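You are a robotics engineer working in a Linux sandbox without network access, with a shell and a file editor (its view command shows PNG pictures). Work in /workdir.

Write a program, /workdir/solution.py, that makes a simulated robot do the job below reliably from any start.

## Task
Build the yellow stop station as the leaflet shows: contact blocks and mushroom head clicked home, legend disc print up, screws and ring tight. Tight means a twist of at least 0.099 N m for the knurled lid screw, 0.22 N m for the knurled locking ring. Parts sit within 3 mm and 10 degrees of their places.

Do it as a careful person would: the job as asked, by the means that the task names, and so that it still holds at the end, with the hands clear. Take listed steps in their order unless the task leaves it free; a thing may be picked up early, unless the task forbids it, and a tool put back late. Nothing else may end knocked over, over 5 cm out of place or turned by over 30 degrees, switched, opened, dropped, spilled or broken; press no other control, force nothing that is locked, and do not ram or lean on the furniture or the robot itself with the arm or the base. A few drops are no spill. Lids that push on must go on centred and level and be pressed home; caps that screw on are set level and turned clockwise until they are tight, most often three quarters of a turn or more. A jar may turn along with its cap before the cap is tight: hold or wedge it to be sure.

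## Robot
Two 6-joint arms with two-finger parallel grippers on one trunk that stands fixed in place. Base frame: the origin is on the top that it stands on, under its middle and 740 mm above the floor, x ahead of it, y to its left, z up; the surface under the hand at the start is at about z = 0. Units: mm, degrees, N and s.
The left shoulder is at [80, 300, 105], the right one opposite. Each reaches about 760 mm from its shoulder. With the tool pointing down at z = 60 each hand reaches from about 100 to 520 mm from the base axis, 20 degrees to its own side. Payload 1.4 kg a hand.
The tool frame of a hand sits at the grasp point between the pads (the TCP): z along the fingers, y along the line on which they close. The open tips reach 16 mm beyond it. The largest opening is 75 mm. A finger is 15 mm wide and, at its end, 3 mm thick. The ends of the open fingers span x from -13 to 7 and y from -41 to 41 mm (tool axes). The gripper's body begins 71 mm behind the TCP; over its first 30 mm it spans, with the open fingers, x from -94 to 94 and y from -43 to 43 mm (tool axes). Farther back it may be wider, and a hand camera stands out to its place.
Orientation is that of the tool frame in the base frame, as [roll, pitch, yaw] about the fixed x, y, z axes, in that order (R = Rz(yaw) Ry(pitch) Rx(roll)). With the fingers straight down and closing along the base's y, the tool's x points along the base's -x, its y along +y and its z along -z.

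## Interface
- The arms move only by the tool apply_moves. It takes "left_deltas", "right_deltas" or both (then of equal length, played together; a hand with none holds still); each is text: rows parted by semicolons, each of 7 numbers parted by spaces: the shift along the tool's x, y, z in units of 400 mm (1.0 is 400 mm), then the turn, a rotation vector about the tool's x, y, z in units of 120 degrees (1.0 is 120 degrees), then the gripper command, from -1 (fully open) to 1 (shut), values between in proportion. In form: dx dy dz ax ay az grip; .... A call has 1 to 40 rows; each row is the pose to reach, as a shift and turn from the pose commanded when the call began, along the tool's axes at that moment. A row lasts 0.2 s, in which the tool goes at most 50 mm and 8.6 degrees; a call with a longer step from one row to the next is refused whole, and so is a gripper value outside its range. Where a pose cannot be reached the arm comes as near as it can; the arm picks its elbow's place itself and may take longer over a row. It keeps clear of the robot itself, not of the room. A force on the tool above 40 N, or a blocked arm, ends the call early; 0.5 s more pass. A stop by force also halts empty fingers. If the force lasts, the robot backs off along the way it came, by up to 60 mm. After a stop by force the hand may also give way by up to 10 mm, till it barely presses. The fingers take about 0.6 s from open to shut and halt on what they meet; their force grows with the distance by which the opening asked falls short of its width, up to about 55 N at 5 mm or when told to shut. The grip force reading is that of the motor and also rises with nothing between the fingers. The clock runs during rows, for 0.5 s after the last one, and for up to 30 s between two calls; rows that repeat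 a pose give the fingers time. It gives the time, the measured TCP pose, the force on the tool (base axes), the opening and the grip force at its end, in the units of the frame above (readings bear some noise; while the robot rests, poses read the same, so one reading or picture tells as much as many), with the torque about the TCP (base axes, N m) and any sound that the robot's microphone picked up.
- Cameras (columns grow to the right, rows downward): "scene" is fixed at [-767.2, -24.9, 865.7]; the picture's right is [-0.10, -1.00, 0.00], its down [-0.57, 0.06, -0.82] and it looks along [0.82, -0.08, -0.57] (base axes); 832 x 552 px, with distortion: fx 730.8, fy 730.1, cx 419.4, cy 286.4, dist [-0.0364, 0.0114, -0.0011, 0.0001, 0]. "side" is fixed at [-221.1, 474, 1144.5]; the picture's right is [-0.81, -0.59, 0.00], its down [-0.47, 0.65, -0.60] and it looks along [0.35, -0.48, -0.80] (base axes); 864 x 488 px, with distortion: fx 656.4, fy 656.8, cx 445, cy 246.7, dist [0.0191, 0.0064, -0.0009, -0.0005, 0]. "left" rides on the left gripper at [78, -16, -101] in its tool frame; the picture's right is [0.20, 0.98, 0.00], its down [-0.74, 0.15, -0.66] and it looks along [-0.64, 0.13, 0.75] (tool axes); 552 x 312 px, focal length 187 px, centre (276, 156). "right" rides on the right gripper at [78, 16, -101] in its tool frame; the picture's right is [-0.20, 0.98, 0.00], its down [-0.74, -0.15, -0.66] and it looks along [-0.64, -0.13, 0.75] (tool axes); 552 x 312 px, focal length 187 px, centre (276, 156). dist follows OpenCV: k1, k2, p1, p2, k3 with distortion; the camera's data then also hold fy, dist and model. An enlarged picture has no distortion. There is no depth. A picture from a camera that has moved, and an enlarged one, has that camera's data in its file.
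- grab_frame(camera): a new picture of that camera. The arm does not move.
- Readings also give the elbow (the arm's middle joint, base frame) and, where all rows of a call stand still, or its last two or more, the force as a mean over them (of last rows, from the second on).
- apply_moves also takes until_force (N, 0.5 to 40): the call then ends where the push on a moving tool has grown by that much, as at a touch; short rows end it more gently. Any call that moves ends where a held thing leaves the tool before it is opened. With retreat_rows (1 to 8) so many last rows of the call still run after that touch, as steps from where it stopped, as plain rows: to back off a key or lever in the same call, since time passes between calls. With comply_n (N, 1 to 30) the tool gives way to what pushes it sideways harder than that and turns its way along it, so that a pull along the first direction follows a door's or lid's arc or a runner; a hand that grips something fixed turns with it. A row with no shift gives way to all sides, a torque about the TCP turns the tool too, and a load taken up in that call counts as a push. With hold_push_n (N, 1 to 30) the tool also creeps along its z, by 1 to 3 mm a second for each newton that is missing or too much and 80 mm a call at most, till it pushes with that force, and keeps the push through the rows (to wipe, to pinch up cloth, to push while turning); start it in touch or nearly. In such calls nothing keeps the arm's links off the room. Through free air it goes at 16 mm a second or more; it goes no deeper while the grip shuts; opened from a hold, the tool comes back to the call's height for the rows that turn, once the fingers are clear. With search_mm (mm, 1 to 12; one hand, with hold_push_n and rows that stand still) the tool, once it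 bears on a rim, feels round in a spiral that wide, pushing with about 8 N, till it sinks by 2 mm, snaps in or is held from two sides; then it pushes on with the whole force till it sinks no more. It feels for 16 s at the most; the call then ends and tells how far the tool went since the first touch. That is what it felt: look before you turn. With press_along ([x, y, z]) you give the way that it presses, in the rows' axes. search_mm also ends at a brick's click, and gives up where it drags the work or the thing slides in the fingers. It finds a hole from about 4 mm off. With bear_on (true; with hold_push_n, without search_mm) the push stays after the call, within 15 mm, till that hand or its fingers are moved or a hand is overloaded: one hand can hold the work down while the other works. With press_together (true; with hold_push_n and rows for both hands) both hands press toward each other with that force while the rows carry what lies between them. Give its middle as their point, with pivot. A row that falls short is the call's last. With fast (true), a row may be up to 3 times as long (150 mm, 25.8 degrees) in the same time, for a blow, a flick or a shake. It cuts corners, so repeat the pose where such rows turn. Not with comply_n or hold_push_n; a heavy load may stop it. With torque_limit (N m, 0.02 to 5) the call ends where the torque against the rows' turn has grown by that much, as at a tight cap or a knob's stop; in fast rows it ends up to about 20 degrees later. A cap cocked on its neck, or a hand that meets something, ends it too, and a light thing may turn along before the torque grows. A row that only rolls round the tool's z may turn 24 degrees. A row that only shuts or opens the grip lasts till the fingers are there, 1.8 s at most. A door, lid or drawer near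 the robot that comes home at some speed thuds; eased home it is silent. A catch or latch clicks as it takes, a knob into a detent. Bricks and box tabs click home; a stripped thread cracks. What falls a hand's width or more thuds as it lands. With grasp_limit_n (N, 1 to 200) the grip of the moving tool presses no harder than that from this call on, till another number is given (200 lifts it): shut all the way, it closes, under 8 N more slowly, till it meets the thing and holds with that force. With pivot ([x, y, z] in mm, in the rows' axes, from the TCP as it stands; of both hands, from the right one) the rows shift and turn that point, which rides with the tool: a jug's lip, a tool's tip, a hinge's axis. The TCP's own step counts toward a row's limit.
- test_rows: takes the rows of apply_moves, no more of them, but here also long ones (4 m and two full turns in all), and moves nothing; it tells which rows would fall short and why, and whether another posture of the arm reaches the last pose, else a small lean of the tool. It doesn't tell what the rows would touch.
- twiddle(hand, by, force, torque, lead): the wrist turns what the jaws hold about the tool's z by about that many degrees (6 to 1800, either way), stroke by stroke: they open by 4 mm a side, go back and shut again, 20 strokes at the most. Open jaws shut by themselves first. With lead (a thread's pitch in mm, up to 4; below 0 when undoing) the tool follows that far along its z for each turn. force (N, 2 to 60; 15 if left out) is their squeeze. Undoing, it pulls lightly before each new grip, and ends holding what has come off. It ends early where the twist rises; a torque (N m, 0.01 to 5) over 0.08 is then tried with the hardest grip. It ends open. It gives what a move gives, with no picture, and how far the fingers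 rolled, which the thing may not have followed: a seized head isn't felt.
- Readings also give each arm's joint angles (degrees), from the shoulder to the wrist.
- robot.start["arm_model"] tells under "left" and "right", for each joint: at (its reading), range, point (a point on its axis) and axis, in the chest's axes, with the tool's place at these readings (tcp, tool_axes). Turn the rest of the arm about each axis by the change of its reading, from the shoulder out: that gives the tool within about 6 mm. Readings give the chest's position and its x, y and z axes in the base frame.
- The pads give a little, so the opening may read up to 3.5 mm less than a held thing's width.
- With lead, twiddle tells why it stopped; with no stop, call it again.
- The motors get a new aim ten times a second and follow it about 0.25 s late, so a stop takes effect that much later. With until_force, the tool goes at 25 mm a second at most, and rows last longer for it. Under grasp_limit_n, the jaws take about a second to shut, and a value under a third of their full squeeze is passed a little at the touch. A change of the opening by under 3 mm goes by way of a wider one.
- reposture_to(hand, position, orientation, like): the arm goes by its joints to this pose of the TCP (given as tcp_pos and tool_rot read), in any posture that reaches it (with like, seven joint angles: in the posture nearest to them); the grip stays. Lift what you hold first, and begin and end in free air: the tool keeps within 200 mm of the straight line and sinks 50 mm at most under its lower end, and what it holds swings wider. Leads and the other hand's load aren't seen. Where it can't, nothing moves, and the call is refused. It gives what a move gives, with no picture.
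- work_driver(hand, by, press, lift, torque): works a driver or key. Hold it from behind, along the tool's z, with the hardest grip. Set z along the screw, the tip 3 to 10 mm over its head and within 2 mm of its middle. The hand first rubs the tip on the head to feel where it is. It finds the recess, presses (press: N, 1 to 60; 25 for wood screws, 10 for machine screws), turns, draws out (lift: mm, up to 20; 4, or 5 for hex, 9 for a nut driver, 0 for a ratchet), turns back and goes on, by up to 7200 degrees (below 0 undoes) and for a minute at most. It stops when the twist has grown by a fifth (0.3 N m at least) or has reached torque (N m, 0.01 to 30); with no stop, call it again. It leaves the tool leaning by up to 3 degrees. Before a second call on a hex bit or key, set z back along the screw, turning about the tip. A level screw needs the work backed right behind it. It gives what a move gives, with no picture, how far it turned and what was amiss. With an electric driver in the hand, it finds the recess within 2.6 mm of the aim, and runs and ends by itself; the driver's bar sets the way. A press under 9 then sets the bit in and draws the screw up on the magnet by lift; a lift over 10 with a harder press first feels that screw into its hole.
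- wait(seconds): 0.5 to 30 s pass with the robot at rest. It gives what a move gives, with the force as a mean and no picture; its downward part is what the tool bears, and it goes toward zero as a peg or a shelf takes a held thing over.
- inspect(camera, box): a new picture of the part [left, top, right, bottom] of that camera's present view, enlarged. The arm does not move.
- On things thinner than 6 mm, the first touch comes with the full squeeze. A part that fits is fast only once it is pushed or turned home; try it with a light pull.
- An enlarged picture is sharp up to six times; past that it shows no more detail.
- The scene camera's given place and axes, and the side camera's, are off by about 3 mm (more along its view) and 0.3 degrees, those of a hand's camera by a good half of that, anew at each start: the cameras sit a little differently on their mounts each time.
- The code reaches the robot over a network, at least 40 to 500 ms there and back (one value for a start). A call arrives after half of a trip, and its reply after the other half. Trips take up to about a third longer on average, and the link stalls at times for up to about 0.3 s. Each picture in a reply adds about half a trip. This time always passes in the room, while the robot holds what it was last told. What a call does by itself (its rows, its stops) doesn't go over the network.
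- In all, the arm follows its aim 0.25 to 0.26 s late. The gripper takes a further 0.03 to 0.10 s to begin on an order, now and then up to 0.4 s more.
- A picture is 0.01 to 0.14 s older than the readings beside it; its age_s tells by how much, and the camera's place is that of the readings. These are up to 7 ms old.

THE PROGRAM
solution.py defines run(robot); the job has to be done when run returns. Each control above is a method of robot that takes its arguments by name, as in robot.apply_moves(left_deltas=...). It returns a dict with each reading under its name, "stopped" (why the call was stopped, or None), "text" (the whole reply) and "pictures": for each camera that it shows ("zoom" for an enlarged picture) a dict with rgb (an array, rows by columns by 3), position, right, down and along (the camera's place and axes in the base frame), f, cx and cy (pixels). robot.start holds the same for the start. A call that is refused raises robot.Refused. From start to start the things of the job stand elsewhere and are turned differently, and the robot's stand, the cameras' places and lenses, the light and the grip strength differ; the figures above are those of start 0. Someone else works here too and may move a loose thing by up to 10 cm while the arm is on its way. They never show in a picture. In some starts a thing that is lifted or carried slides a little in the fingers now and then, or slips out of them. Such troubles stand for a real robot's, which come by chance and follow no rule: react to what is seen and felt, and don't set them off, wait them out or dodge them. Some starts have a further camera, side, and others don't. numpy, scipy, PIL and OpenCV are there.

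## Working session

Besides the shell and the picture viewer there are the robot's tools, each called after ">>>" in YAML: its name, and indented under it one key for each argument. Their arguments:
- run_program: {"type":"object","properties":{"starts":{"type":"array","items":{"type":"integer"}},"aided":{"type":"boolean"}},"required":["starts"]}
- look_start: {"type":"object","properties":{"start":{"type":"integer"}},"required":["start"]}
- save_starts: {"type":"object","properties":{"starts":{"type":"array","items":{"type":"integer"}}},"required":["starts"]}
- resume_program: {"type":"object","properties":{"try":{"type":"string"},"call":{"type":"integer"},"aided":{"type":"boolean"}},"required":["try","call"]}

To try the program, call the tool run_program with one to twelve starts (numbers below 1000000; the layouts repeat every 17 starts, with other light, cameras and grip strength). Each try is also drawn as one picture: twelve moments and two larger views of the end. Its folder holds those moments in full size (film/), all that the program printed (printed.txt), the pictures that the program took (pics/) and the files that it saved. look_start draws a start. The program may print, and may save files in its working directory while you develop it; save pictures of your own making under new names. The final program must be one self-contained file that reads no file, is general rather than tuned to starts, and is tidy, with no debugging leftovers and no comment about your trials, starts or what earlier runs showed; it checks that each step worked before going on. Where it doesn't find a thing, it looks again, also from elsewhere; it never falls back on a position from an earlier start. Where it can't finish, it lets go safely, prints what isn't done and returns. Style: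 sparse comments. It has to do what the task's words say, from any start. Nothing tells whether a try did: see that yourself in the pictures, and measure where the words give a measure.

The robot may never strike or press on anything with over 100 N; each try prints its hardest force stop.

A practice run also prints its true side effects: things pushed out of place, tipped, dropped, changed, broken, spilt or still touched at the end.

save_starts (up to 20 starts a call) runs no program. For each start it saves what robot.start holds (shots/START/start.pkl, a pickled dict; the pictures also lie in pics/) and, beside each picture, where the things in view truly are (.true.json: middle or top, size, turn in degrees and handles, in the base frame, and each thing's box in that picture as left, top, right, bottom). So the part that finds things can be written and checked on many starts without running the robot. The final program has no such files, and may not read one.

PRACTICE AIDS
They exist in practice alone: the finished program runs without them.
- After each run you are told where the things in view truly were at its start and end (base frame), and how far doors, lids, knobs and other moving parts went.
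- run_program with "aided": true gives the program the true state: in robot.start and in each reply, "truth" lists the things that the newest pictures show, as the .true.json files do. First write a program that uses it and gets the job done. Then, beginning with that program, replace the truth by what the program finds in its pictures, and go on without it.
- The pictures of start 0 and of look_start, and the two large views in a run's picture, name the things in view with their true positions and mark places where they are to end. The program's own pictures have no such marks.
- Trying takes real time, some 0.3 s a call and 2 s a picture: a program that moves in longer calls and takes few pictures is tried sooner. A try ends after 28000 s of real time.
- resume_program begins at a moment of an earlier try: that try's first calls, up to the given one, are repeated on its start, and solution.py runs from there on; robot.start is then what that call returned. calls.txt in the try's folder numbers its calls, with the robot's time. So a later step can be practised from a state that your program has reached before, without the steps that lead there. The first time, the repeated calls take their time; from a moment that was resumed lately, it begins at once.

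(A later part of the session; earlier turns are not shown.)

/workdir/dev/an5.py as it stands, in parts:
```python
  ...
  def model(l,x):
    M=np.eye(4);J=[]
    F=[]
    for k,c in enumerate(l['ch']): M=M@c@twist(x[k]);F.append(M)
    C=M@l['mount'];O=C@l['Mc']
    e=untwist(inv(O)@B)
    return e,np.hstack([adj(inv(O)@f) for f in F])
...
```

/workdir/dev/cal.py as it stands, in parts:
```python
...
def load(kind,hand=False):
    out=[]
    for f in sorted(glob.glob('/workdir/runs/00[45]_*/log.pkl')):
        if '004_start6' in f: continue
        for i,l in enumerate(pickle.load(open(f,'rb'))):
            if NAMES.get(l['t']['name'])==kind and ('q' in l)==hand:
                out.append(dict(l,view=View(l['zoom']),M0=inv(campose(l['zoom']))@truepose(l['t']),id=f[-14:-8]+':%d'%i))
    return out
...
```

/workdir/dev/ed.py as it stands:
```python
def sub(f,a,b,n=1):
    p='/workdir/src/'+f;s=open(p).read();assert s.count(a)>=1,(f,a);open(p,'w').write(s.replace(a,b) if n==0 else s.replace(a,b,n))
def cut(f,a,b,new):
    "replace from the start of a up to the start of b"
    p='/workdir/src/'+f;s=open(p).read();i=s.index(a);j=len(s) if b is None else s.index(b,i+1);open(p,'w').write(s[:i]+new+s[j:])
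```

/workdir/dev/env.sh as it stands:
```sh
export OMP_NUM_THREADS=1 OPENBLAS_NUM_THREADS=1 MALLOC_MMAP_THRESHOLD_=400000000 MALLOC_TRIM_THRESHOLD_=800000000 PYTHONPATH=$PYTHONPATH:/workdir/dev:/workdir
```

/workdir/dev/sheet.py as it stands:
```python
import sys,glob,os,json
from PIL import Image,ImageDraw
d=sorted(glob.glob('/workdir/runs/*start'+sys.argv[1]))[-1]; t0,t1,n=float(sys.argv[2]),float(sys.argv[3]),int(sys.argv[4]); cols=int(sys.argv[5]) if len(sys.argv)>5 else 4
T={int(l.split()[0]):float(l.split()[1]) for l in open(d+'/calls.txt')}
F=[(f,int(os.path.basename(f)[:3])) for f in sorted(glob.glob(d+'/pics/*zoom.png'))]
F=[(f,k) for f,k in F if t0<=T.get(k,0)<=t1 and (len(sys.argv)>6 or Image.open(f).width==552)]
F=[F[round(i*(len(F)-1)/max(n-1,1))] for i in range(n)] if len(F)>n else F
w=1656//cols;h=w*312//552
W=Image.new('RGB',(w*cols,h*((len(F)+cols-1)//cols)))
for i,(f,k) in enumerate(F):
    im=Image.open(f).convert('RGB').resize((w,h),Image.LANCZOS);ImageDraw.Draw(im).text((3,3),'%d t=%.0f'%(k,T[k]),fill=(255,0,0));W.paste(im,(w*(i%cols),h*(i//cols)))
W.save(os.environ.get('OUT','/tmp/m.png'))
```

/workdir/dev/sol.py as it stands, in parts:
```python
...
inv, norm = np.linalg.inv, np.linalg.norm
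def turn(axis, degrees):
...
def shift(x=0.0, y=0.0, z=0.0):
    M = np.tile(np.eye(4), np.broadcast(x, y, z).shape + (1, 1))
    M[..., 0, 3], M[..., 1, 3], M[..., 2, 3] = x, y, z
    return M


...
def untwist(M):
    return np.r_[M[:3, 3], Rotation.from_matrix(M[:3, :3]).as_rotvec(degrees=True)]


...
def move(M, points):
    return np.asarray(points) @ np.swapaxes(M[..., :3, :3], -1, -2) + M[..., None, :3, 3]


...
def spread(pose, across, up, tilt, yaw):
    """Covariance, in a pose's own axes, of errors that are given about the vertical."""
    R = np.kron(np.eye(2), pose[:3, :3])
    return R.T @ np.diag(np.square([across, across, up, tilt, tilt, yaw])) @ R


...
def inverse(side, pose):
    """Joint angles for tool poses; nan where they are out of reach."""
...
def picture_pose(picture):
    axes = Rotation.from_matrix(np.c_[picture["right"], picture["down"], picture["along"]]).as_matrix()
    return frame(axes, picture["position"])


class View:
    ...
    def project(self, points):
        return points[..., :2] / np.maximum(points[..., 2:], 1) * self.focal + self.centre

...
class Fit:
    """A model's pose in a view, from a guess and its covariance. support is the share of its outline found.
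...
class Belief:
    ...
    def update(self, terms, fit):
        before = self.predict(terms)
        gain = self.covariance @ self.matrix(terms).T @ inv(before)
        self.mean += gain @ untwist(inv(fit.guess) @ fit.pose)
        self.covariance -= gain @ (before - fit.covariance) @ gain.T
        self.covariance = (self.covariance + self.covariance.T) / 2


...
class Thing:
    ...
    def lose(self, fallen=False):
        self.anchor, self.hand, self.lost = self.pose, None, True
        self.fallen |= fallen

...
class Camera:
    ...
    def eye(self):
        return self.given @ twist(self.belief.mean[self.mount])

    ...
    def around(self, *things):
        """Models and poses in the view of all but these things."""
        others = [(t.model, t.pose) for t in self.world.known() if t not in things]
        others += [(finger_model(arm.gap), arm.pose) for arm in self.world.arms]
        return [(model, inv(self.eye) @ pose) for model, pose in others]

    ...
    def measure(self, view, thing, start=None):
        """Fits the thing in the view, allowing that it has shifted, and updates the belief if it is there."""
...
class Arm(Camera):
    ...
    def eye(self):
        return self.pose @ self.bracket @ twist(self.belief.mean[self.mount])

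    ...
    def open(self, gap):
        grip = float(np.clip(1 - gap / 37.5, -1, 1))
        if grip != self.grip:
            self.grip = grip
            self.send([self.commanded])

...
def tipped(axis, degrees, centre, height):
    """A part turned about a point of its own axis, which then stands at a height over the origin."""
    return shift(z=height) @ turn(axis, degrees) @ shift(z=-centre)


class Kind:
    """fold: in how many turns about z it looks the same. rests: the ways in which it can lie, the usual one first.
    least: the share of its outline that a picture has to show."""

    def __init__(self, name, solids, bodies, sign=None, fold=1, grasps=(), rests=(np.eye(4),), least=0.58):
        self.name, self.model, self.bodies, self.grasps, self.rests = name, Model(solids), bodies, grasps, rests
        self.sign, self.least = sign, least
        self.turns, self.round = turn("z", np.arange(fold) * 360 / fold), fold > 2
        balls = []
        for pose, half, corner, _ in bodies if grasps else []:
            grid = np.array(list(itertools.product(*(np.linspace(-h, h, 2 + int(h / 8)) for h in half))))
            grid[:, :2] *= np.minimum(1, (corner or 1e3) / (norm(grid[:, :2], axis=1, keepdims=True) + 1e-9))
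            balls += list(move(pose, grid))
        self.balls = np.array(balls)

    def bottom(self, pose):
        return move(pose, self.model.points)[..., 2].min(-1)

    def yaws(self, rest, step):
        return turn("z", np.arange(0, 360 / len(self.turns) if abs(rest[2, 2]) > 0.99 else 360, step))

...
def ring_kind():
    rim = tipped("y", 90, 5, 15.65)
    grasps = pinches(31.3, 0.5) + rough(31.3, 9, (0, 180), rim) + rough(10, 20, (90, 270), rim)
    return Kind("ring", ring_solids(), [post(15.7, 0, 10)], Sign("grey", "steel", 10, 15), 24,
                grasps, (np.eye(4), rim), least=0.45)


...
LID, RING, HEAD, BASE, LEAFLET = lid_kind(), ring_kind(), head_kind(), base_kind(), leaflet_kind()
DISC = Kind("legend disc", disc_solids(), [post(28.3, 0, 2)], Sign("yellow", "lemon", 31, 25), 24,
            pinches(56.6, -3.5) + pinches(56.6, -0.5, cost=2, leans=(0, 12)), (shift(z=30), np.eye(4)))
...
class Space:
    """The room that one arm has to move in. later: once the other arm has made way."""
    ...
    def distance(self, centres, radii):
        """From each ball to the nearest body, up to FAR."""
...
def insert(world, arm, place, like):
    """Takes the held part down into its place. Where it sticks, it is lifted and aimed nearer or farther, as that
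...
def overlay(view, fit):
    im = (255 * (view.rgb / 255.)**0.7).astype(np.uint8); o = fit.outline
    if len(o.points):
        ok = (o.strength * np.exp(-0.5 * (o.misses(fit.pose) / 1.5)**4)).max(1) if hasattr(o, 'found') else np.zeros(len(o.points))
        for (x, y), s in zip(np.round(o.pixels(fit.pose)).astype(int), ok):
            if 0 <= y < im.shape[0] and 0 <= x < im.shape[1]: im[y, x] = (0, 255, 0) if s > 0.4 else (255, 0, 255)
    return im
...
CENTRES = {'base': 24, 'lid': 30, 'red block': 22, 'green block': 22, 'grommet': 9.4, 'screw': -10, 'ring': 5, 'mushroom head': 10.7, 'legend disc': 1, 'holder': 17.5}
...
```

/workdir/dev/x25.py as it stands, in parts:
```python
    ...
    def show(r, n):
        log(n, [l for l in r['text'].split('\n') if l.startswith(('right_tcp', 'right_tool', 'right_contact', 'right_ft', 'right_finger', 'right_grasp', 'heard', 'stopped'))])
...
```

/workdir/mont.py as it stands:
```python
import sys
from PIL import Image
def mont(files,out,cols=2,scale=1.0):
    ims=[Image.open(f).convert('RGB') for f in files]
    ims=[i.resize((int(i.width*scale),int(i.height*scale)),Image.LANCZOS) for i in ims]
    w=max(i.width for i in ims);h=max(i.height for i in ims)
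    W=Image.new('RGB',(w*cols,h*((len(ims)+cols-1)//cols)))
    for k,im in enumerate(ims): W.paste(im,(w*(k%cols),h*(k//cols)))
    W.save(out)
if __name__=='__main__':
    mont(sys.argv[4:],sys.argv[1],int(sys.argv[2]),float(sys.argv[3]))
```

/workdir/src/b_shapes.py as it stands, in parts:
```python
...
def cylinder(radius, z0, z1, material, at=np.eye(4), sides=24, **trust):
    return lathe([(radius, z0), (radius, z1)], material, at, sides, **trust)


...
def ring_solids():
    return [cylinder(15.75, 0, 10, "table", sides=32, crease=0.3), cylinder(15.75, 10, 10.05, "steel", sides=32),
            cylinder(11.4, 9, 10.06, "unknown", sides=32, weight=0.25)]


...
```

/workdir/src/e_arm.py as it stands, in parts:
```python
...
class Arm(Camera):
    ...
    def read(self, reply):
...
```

View /tmp/m.png

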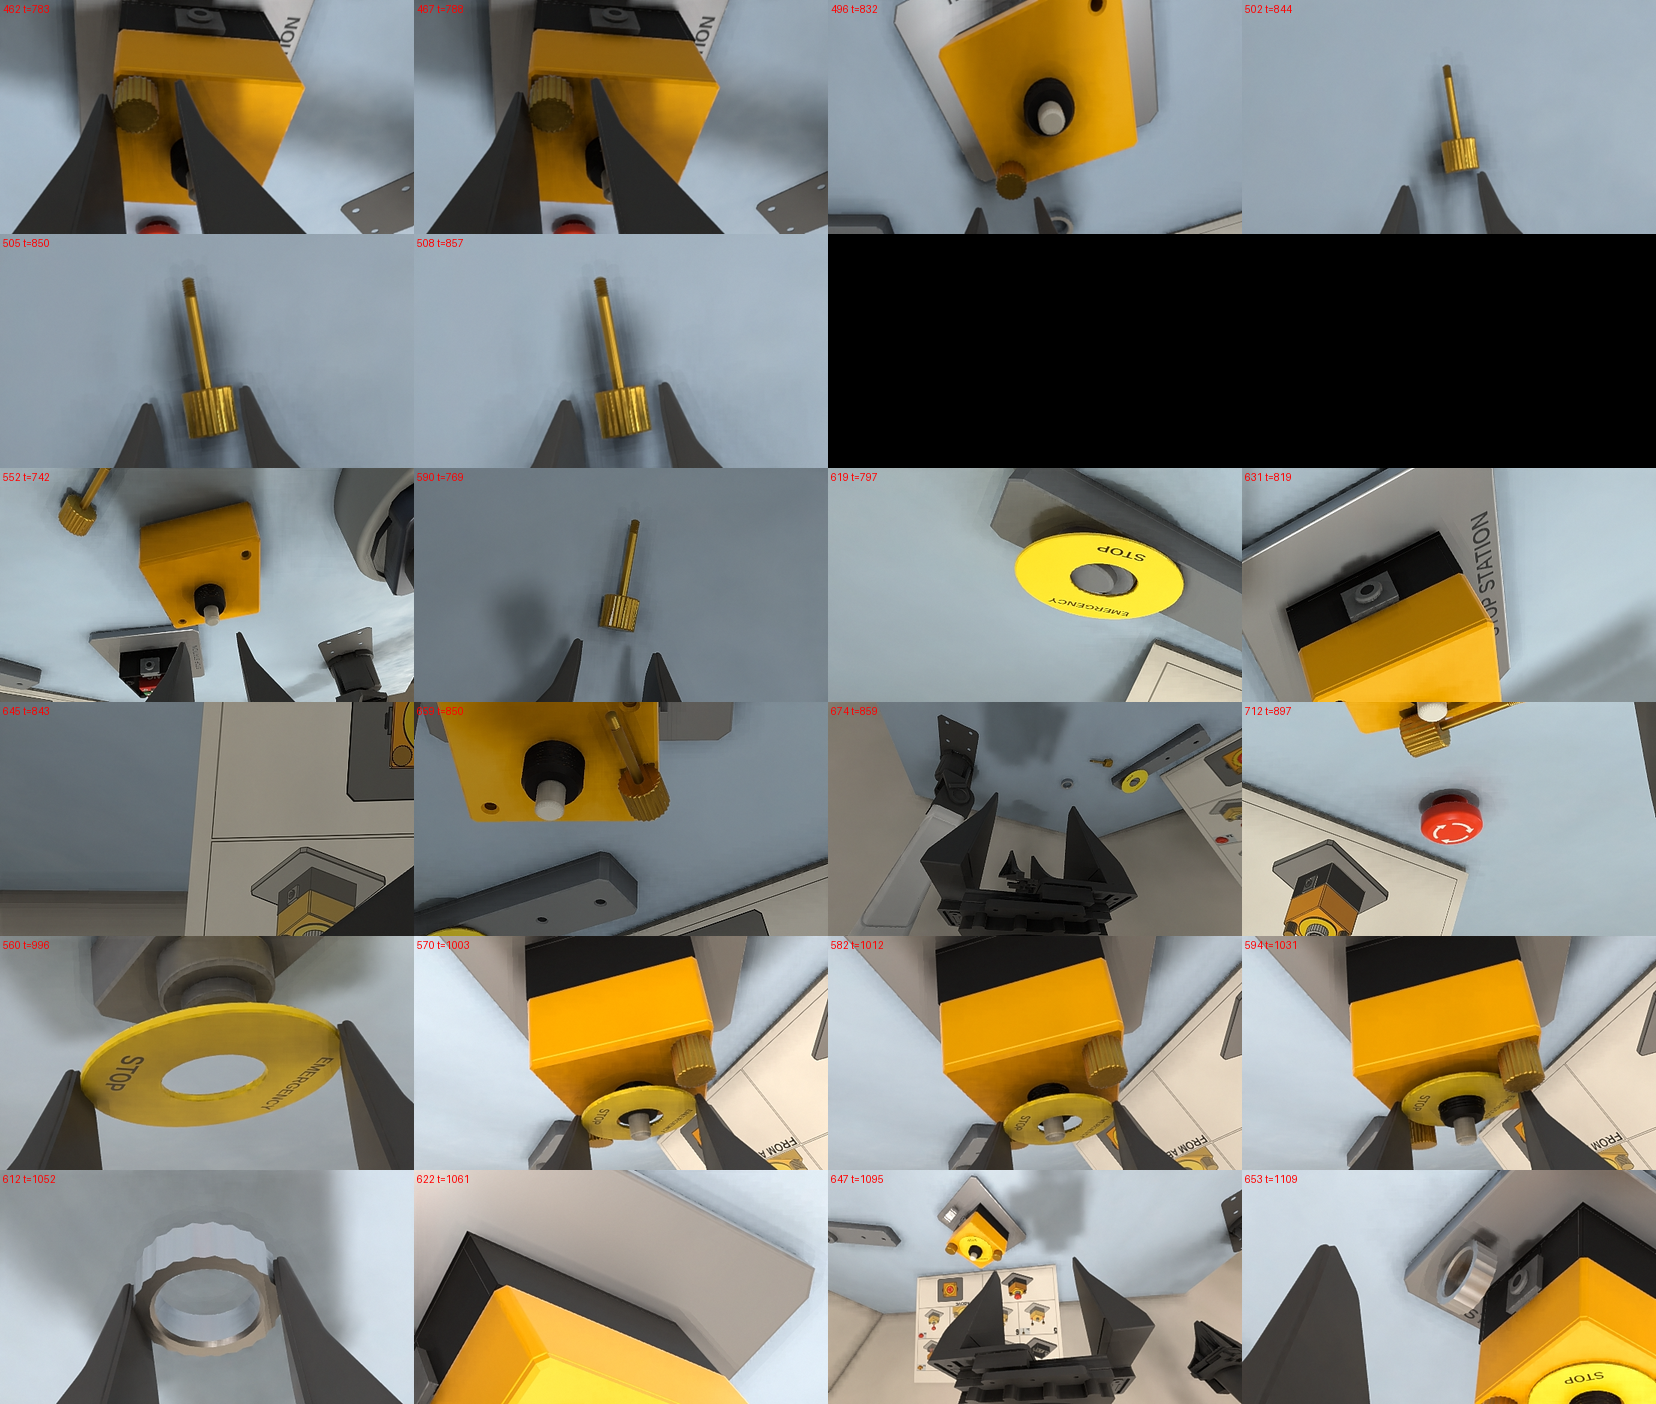

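```bash
cd /workdir && for f in $(grep -l "slipped out\|left the tool" runs/0[0-4][0-8]_*/log.txt runs/0[0-3]9_*/log.txt runs/05[3-8]_*/log.txt 2>/dev/null); do echo == $f; grep -B4 "slipped out" $f | cut -c1-170 | head -12; done; echo; echo slides:; grep "(held) ok LOOSE" runs/046_*/log.txt runs/05[578]_*/log.txt runs/064_*/log.txt | cut -c6-150 | head -40
```

```text
== runs/017_start3/log.txt
== runs/018_start3/log.txt
== runs/023_start2/log.txt
  shut 30.0 31.3 54.8
  fit239 right ring(held) ok s=0.75 z=0.6 len=76 [-0.12 -0.04 -0.34 -0.07  0.39 -0.  ]
  target 0 5.0
  STOP right 929.7 stopped in row 11 (right hand): the held thing left the tool; the commanded pose is now the measured one [] [-8.5, 0.0, -3.2]
TROUBLE the ring slipped out of the fingers t=930
== runs/036_start1114/log.txt
  SOUND left 628.8 ['stops so far: 1, the hardest at 40 N']
  fit206 left lid(held) ok s=0.82 z=2.2 len=355 [-0.81 -0.64  1.42 -0.44  0.42 -0.19]
  target 0 5.2
  STOP left 631.9 stopped in row 11 (left hand): the held thing left the tool; the commanded pose is now the measured one [] [-3.1, 2.3, -2.2]
TROUBLE the lid slipped out of the fingers t=632
== runs/042_start2009/log.txt
  at grasp [-0.36  0.41 -3.4 ]
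  at grasp [-1.18  0.84 -1.39]
  shut 55.0 56.6 50.2
  STOP right 844.7 stopped in row 6 (right hand): the held thing left the tool; the commanded pose is now the measured one [] [1.0, 0.1, 1.5]
TROUBLE the legend disc slipped out of the fingers t=845
== runs/056_start4012/log.txt
  table 3 -0.36923092119483236
  at grasp [0.21 0.14 0.57]
  shut 55.3 56.6 55.3
  STOP right 138.0 stopped in row 3 (right hand): the held thing left the tool; the commanded pose is now the measured one [] [0.8, 1.3, 0.7]
TROUBLE the legend disc slipped out of the fingers

slides:
046_start2018/log.txt:  fit110 right screw(held) ok LOOSE s=0.74 z=3.7 len=102 [-0.19 -0.84 -0.18 -5.65 -0.27 -0.03]  
055_start4001/log.txt:  fit174 right screw(held) ok LOOSE s=0.71 z=0.9 len=64 [-0.06  0.14  0.41 -0.28  4.87  0.  ]  
055_start4001/log.txt:  fit214 right legend disc(held) ok LOOSE s=0.80 z=0.4 len=126 [ 0.64  0.01 -0.48 -0.29 -0.23  0.  ]  
055_start4002/log.txt:  fit110 right lid(held) ok LOOSE s=0.94 z=0.3 len=383 [ 1.03  1.17  0.17  1.46 -1.24  0.04]  
055_start4002/log.txt:  fit120 right lid(held) ok LOOSE s=0.93 z=0.5 len=369 [ 1.95  1.66  0.1   2.18 -2.55  0.13]  
055_start4003/log.txt:  fit181 right legend disc(held) ok LOOSE s=0.75 z=0.7 len=142 [ 1.36  0.53  0.39  0.16  0.37 -0.  ]  
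055_start4006/log.txt:  fit091 right grommet(held) ok LOOSE s=0.88 z=0.5 len=73 [-0.7   0.03  0.11  0.03  3.19 -0.07]  
055_start4007/log.txt:  fit119 right screw(held) ok LOOSE s=0.84 z=2.4 len=95 [-0.06 -0.58 -0.2  -3.76  0.23  0.  ]  
055_start4010/log.txt:  fit170 right legend disc(held) ok LOOSE s=0.67 z=0.6 len=140 [ 1.31  0.13  0.17 -0.19  0.04 -0.  ]  
055_start4011/log.txt:  fit059 right red block(held) ok LOOSE s=0.85 z=1.1 len=77 [ 4.85  0.05  0.66  0.03 -6.94  0.26]  
057_start4014/log.txt:  fit032 right red block(held) ok LOOSE s=0.92 z=0.4 len=107 [ 0.81 -0.15  0.62 -0.26 -1.74 -0.28]  
057_start4033/log.txt:  fit075 right grommet(held) ok LOOSE s=0.93 z=0.5 len=84 [-0.64  0.16 -0.88  0.21  0.98  0.1 ]  
057_start4033/log.txt:  fit123 right lid(held) ok LOOSE s=0.88 z=0.9 len=354 [-0.5   1.12  0.11  1.53  0.87 -0.4 ]  
057_start4037/log.txt:  fit120 right lid(held) ok LOOSE s=0.85 z=0.9 len=368 [ 2.87  1.11  0.02  1.44 -3.85  0.96]  
058_start4029/log.txt:  fit060 right red block(held) ok LOOSE s=0.89 z=1.0 len=78 [-4.35  0.01  0.79  0.12  6.47  0.21]  
058_start4029/log.txt:  fit097 right grommet(held) ok LOOSE s=0.87 z=0.2 len=83 [ 0.46 -0.04  0.07 -0.01 -1.58 -0.07]  
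064_start6001/log.txt:  fit130 right lid(held) ok LOOSE s=0.90 z=1.3 len=378 [-3.19  0.5   0.35  0.62  4.07  0.91]  
064_start6001/log.txt:  fit137 right screw(held) ok LOOSE s=0.92 z=1.4 len=110 [-0.35 -0.23 -2.99 -1.36 -1.06  0.  ]  
064_start6001/log.txt:  fit210 right legend disc(held) ok LOOSE s=0.66 z=0.8 len=138 [ 1.58  0.62  0.53 -0.35  0.23  0.  ]  
064_start6003/log.txt:  fit034 right red block(held) ok LOOSE s=0.91 z=0.4 len=103 [ 0.53 -0.23  0.64 -0.35 -1.14 -0.12]  
064_start6003/log.txt:  fit059 right red block(held) ok LOOSE s=0.89 z=0.7 len=74 [ 2.5  -0.09  0.52 -0.15 -3.42  0.42]  
064_start6003/log.txt:  fit182 right legend disc(held) ok LOOSE s=0.72 z=0.8 len=142 [ 1.5   0.08  0.59 -0.81  0.24 -0.  ]  
064_start6007/log.txt:  fit170 right screw(held) ok LOOSE s=0.70 z=1.1 len=65 [-1.32 -0.43  1.09 -2.44  6.09 -0.  ]  
064_start6009/log.txt:  fit171 right legend disc(held) ok LOOSE s=0.76 z=0.5 len=141 [ 1.12  0.41  0.3   0.25  0.15 -0.  ]  
064_start6010/log.txt:  fit024 left red block(held) ok LOOSE s=0.88 z=0.7 len=162 [ 0.34 -0.37  0.53 -0.47  0.8   0.67]  
064_start6010/log.txt:  fit192 right legend disc(held) ok LOOSE s=0.72 z=0.4 len=140 [ 0.84  0.28  0.02 -0.18 -0.03  0.  ]  
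```

```bash
cd /workdir && . dev/env.sh && python3 - <<'E'
import sys; sys.path.insert(0,'dev')
from ed import *
sub('b_shapes.py','''    return [cylinder(15.75, 0, 10, "table", sides=32, crease=0.3), cylinder(15.75, 10, 10.05, "steel", sides=32),
            cylinder(11.4, 9, 10.06, "unknown", sides=32, weight=0.25)]
''','''    return [cylinder(15.75, 0, 10, "table", sides=32, crease=0.3), cylinder(15.75, 10, 10.05, "steel", sides=32),
            cylinder(15.7, -0.05, 0, "steel", sides=32), cylinder(11.4, -0.06, 10.06, "unknown", sides=32, weight=0.25)]
''')
E
cat build.py; ls runs/065_start3019/pics | tail -5; cat runs/065_start3019/pics/653_zoom.json; OUT=/tmp/a.png python3 dev/sheet.py 3021 870 1130 15 5 && OUT=/tmp/b.png python3 dev/sheet.py 3017 1140 1340 10 5 && OUT=/tmp/c.png python3 dev/sheet.py 3019 1100 1250 15 5 && python3 mont.py /tmp/m.png 1 0.9 /tmp/a.png /tmp/b.png /tmp/c.png
```

```text
import sys,glob,re
final='final' in sys.argv
files=sorted(glob.glob('/workdir/src/[a-y]_*.py'))
extra=[a for a in sys.argv[1:] if a.endswith('.py')]
text='\n\n'.join(open(f).read().rstrip('\n')+'\n' for f in files+([] if final else ['/workdir/src/z_debug.py'])+extra)
if final: text=''.join(l for l in text.splitlines(True) if not l.rstrip().endswith('#dbg'))
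open('/workdir/dev/sol.py' if 'lib' in sys.argv else '/workdir/solution.py','w').write(text)
if 'lib' not in sys.argv and not final and not extra: open('/workdir/dev/sol.py','w').write(text)
compile(text,'solution','exec');print(len(text.splitlines()),'lines')
995_zoom.png
998_zoom.json
998_zoom.png
999_zoom.json
999_zoom.png
{"position": [133.9, -238.4, 281.4], "right": [-0.3155, 0.9484, 0.0321], "down": [0.6064, 0.1754, 0.7755], "along": [0.7299, 0.2641, -0.6305], "f": 1124.0, "cx": 432.0, "cy": 228.0, "age_s": 0.088}
```

```bash
cd /workdir && . dev/env.sh && python3 - <<'E'
import sys; sys.path.insert(0,'dev')
from ed import *
sub('f_kinds.py','''    least: the share of its outline that a picture has to show."""

    def __init__(self, name, solids, bodies, sign=None, fold=1, grasps=(), rests=(np.eye(4),), least=0.58):
''','''    least: the share of its outline that a picture has to show. ends: its turns end over end that change nothing."""

    def __init__(self, name, solids, bodies, sign=None, fold=1, grasps=(), rests=(np.eye(4),), least=0.58,
                 ends=(np.eye(4),)):
''')
sub('f_kinds.py','''        self.sign, self.least = sign, least
        self.turns, self.round = turn("z", np.arange(fold) * 360 / fold), fold > 2
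''','''        self.sign, self.least, self.fold, self.round = sign, least, fold, fold > 2
        self.turns = np.concatenate([end @ turn("z", np.arange(fold) * 360 / fold) for end in ends])
''')
sub('f_kinds.py','360 / len(self.turns) if','360 / self.fold if')
sub('f_kinds.py','''grasps, (np.eye(4), rim), least=0.45)''','''grasps, (np.eye(4), rim), least=0.45, ends=(np.eye(4), tipped("y", 180, 5, 5)))''')
open('src/h_search.py','a').write('''

def perches(camera, view, kind):
    """Fits of a kind's outline all over the flat tops of the station, where its colour may not stand out."""
    station, space = camera.world.station, Space(camera.world, camera)
    tops = np.array([move(station.pose @ pose, [(x, y, half[2])])[0] for pose, half, _, _ in station.bodies
                     for x, y in itertools.product(*(np.linspace(-h, h, 3 + 2 * int(h / 14))[1::2] for h in half[:2]))])
    tops = tops[space.distance(tops + [0, 0, 2], np.zeros(len(tops))) > -1 - 4 * (kind in (DISC, RING))]
    rests, others = [rest for rest in kind.rests if kind.bottom(rest) < 1], camera.around()
    for pose in (shift(*top) @ yaw @ rest for top in tops for rest in rests for yaw in kind.yaws(rest, 20)):
        fit = Fit(view, kind.model, inv(camera.eye) @ pose, spread(pose, 5, 0.7, 2, 10), others)
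        inside = space.distance(move(camera.eye @ fit.pose, kind.balls), np.zeros(len(kind.balls))) < -2.5
        if fit.length > 2.2 * kind.model.size and inside.mean() < 0.15:
            yield fit
''')
E
grep -n "turns" src/*.py | cut -c1-170; python3 build.py lib; cat > dev/tcomb.py <<'E'
import sys, glob, json, time, os, pickle
sys.path.insert(0,'/workdir/dev')
import runpy
G = runpy.run_path('/workdir/dev/sol.py'); G = G['restore'].__globals__; globals().update({k:v for k,v in G.items() if not k.startswith('__')})
G['DBG']['save']=False; G['DBG']['log']=open('/tmp/tcomb.log','w')
run_, ck, first, kindname, true = sys.argv[1], sys.argv[2], int(sys.argv[3]), sys.argv[4], np.array(eval(sys.argv[5]),float)
class R: start={}; Refused=Exception
class U(pickle.Unpickler):
    def persistent_load(s, p): return R() if p[0]=='robot' else G[p[1]] if p[0]=='g' else G[p[1]][p[2]]
kind=G[kindname]; n=0; ims=[]; seen=[]
for f in sorted(glob.glob('/workdir/runs/%s/pics/*_zoom.json'%run_), key=lambda f:int(os.path.basename(f).split('_')[0])):
    k=int(os.path.basename(f).split('_')[0])
    if k<first: continue
    p=json.load(open(f)); im=Image.open(f[:-4]+'png')
    if im.width!=552: continue
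    p['rgb']=np.array(im.convert('RGB')); w=U(open('/workdir/runs/%s/ck_%s.pkl'%(run_,ck),'rb')).load()[0]
    view=View(p); E=picture_pose(p); X=move(inv(E),[true])[0]; px=view.project(X); sc=view.focal/X[2]
    if X[2]<30 or sc<1.1 or sc>5 or (px<12*sc).any() or (px>view.size-12*sc).any() or any(norm(E[:3,3]-e)<20 for e in seen): continue
    for a in w.arms:
        q=inverse(a.name,E@inv(a.bracket))
        if np.isfinite(q).all() and abs(q[4]-90)<8 and abs(q[0])<100: arm=a; a.joints=q; break
    else: continue
    seen.append(E[:3,3]); arm.gap=75
    for t in w.things:
        if t.kind is kind: t.lose(fallen=True)
    ok=arm.measure(view,w.station); t0=time.process_time()
    fits=sorted(perches(arm,view,kind),key=lambda f:-f.support)
    err=lambda f: norm(move(arm.eye@f.pose,[(0,0,CENTRES[kind.name])])[0]-true)
    good=[f for f in fits if err(f)<7]; bad=[f for f in fits if err(f)>=7]
    print(k,arm.name,'scale %.1f'%sc,ok,'cpu %.0f'%(time.process_time()-t0),'TRUE',['%.2f/%d'%(f.support,f.length) for f in good[:2]],'FALSE',['%.2f/%d/%d'%(f.support,f.length,err(f)) for f in bad[:3]])
    if fits: ims.append(overlay(view,fits[0]))
    n+=1
    if n>=3: break
if ims: Image.fromarray(np.hstack(ims+[ims[0]*0]*(3-len(ims)))).save('/tmp/comb_%s.png'%run_[-4:])
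E
nproc; (python3 dev/tcomb.py 065_start3019 543 622 RING "[400,-189,26]" & python3 dev/tcomb.py 065_start3021 445 515 SCREW "[265,-175,85]" & python3 dev/tcomb.py 065_start3017 534 630 SCREW "[289,101,85]"; wait) 2>&1 | tail -30
```

```text
src/a_geometry.py:108:    """How a frame carried by the tool shifts and turns, in its own axes, per degree of each joint."""
src/f_kinds.py:48:    """fold: in how many turns about z it looks the same. rests: the ways in which it can lie, the usual one first.
src/f_kinds.py:49:    least: the share of its outline that a picture has to show. ends: its turns end over end that change nothing."""
src/f_kinds.py:55:        self.turns = np.concatenate([end @ turn("z", np.arange(fold) * 360 / fold) for end in ends])
src/g_planning.py:145:    """For each pose of a part, each grasp and each of the part's like turns, the cost of holding it so."""
src/g_planning.py:147:    tools = poses[:, None, None] @ kind.turns @ np.array([g.pose for g in grasps])[:, None]
src/g_planning.py:228:    grasp = kind.grasps[index]._replace(pose=kind.turns[like] @ kind.grasps[index].pose)
src/g_planning.py:234:    """The place that the held part is best put in, and in which of its like turns."""
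src/g_planning.py:239:    return (places[index], arm.load.kind.turns[like]) if costs.min() < 22 else (None, None)
src/g_planning.py:259:    return poses[index] @ kind.turns[like]
src/h_search.py:185:    pose = max(pose @ kind.turns, key=lambda M: M[2, :3] @ rest[2, :3]) @ inv(rest)
src/h_search.py:190:    return max(pose @ kind.turns, key=lambda M: np.trace(inv(M) @ reference))
2338 lines
1
630 right scale 3.9 True cpu 5 TRUE ['0.30/92', '0.30/120'] FALSE ['0.51/66/25', '0.49/54/28', '0.46/86/38']
638 right scale 3.0 True cpu 4 TRUE [] FALSE ['0.40/68/62', '0.33/64/75', '0.18/89/84']
671 right scale 3.4 True cpu 4 TRUE [] FALSE ['0.31/63/51', '0.30/58/42', '0.27/76/41']
643 right scale 3.3 True cpu 15 TRUE ['0.19/66', '0.19/66'] FALSE ['0.52/40/28', '0.50/40/27', '0.50/64/62']
649 right scale 3.6 True cpu 17 TRUE ['0.14/77', '0.14/80'] FALSE ['0.71/50/42', '0.64/47/42', '0.53/60/86']
653 right scale 3.1 True cpu 17 TRUE ['0.37/85', '0.35/87'] FALSE ['0.46/38/79', '0.45/44/40', '0.45/51/39']
```

```bash
cd /workdir && . dev/env.sh && ls /tmp/comb_*; python3 mont.py /tmp/m.png 1 1 /tmp/comb_*.png
```

```text
/tmp/comb_3017.png
/tmp/comb_3019.png
```

View /tmp/m.png

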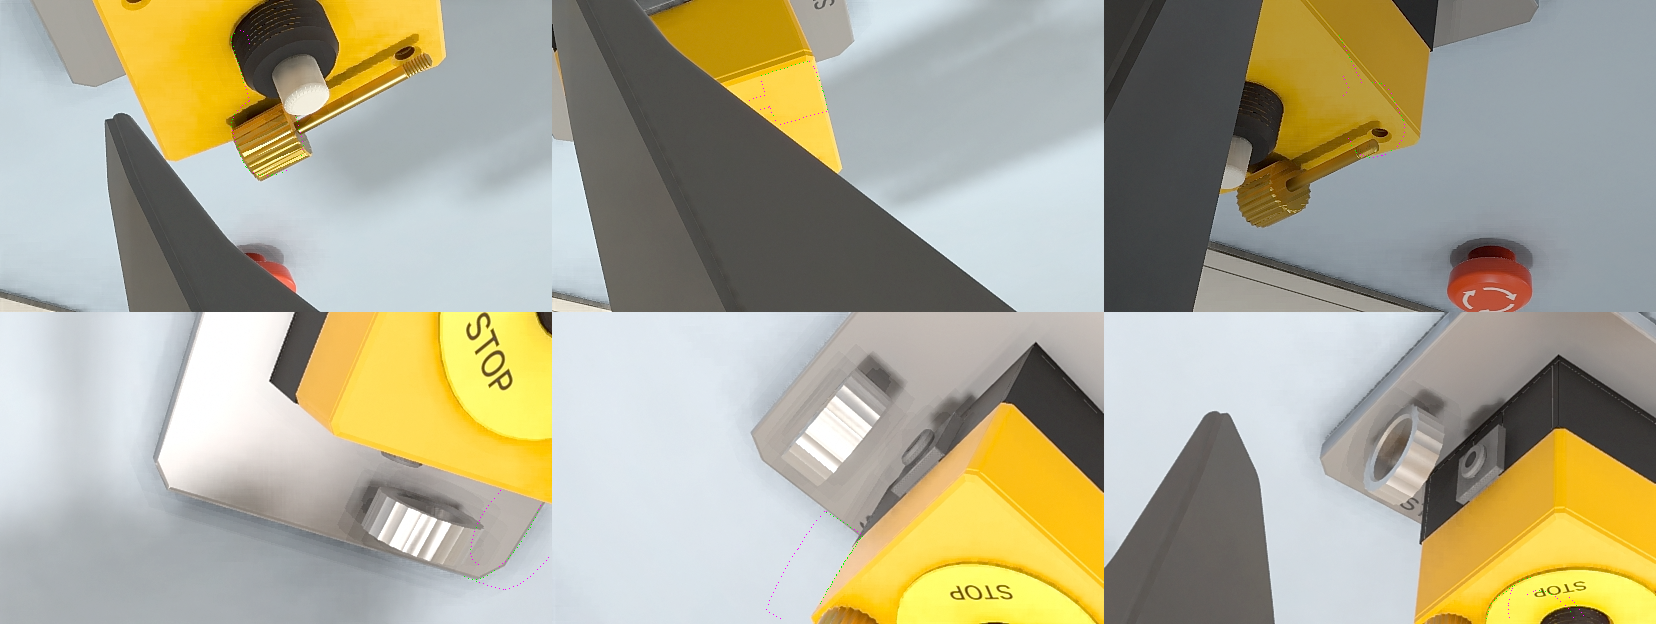

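```bash
cd /workdir && . dev/env.sh && python3 - <<'E'
s=open('dev/tcomb.py').read()
a=s.index("    fits=sorted(perches"); b=s.index("    n+=1")
s=s[:a]+'''    P=shift(*true)@turn('z',float(sys.argv[6]))@turn('x',90)@shift(z=-CENTRES[kind.name])
    fs=[Fit(view,kind.model,inv(arm.eye)@shift(*true)@turn('z',a)@shift(*-true)@P,spread(P,3,.7,2,6),arm.around()) for a in (range(0,180,15) if kind is RING else [0])]
    f=max(fs,key=lambda f:f.support)
    print(k,arm.name,ok,sc,f.support,f.length,untwist(inv(f.guess)@f.pose)); ims.append(overlay(view,f))
'''+s[b:]
open('dev/tcomb2.py','w').write(s)
E
python3 dev/tcomb2.py 065_start3019 543 622 RING "[400,-189,26]" -18;  python3 dev/tcomb2.py 065_start3017 534 630 SCREW "[289,101,85]" 73; python3 mont.py /tmp/m.png 1 1 /tmp/comb_*.png
```

```text
643 right True 3.3486150713769662 0.3497423269231003 103.01840835024926 [-0.2   0.02 -2.04  0.01  1.36  0.02]
649 right True 3.6222657995038827 0.36910740629521605 79.5512369916962 [-3.48 -0.16 -0.69  0.29  2.04  0.09]
653 right True 3.0519000785681953 0.3065581045333389 85.42465668710011 [ 4.56  0.21  1.62  0.32 -7.8   0.06]
630 right True 3.932307161283952 0.5659886644769563 118.10670831520196 [-1.1   0.15  3.69 -0.12  0.66 -0.11]
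638 right True 2.9569685823531238 0.0 0.0 [ 0. -0.  0.  0.  0. -0.]
671 right True 3.4189894270245387 0.3042988772936732 26.31559162447636 [-3.17 -0.2  -0.56 -0.91  7.37 -0.01]
```

View /tmp/m.png

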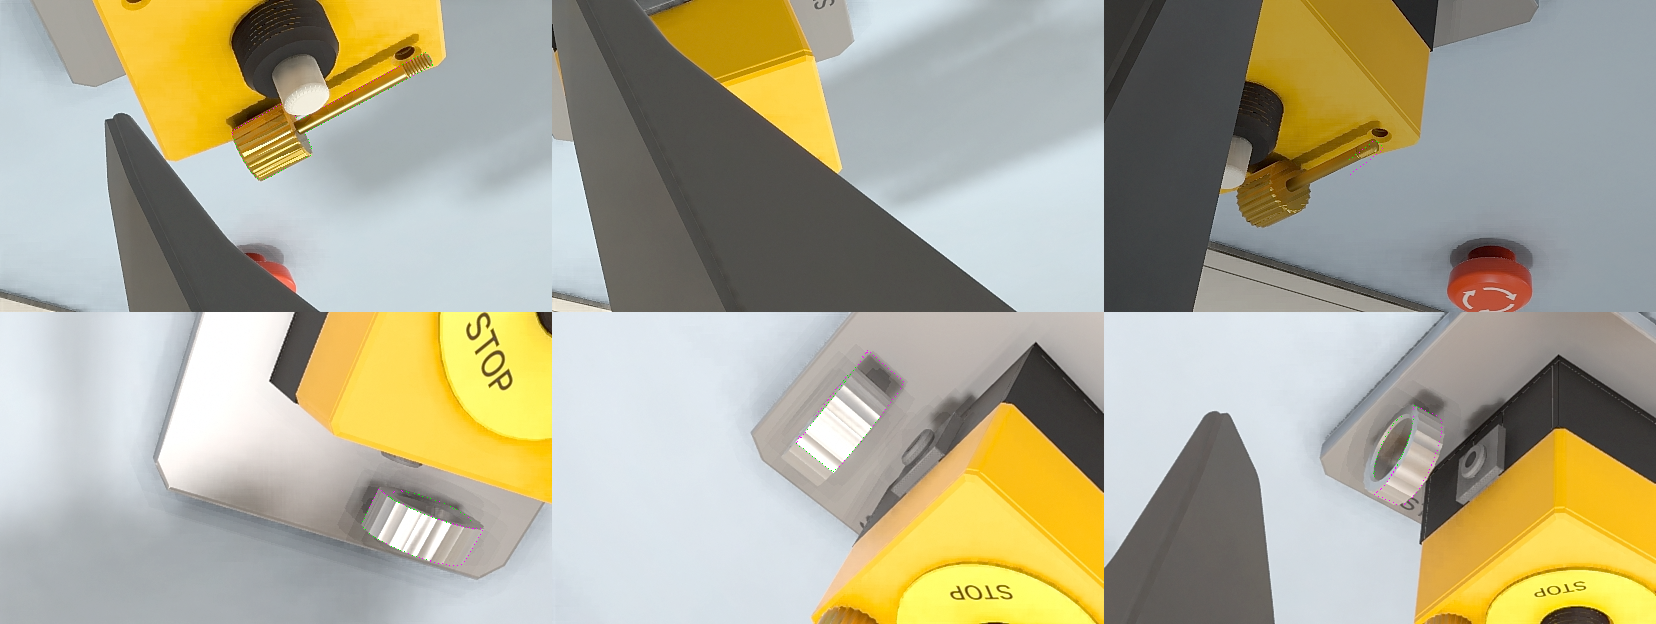

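```bash
cd /workdir && cmp solution.py old/final_cand_065.py && echo same && wc solution.py && awk 'length>120' solution.py | wc -l && grep -n "#dbg\|perches\|open(\|imwrite\|pickle\|truth" solution.py | head; grep -c "print(" solution.py; ls runs | tail -3
```

```text
same
  2176  13948 110699 solution.py
0
796:            self.open(gap)
833:    def open(self, gap):
1637:        arm.open(gap)
1672:        arm.open(10)
1739:    arm.open(arm.gap + wider)
1771:        arm.open(gap)
1784:    arm.open(opening(grasp, makeshift[0]))
1842:                arm.open(arm.gap + 8)
2004:        arm.open(8)
2069:        arm.open(gap)
5
065_start3021
065_start3022
065_start3023
```

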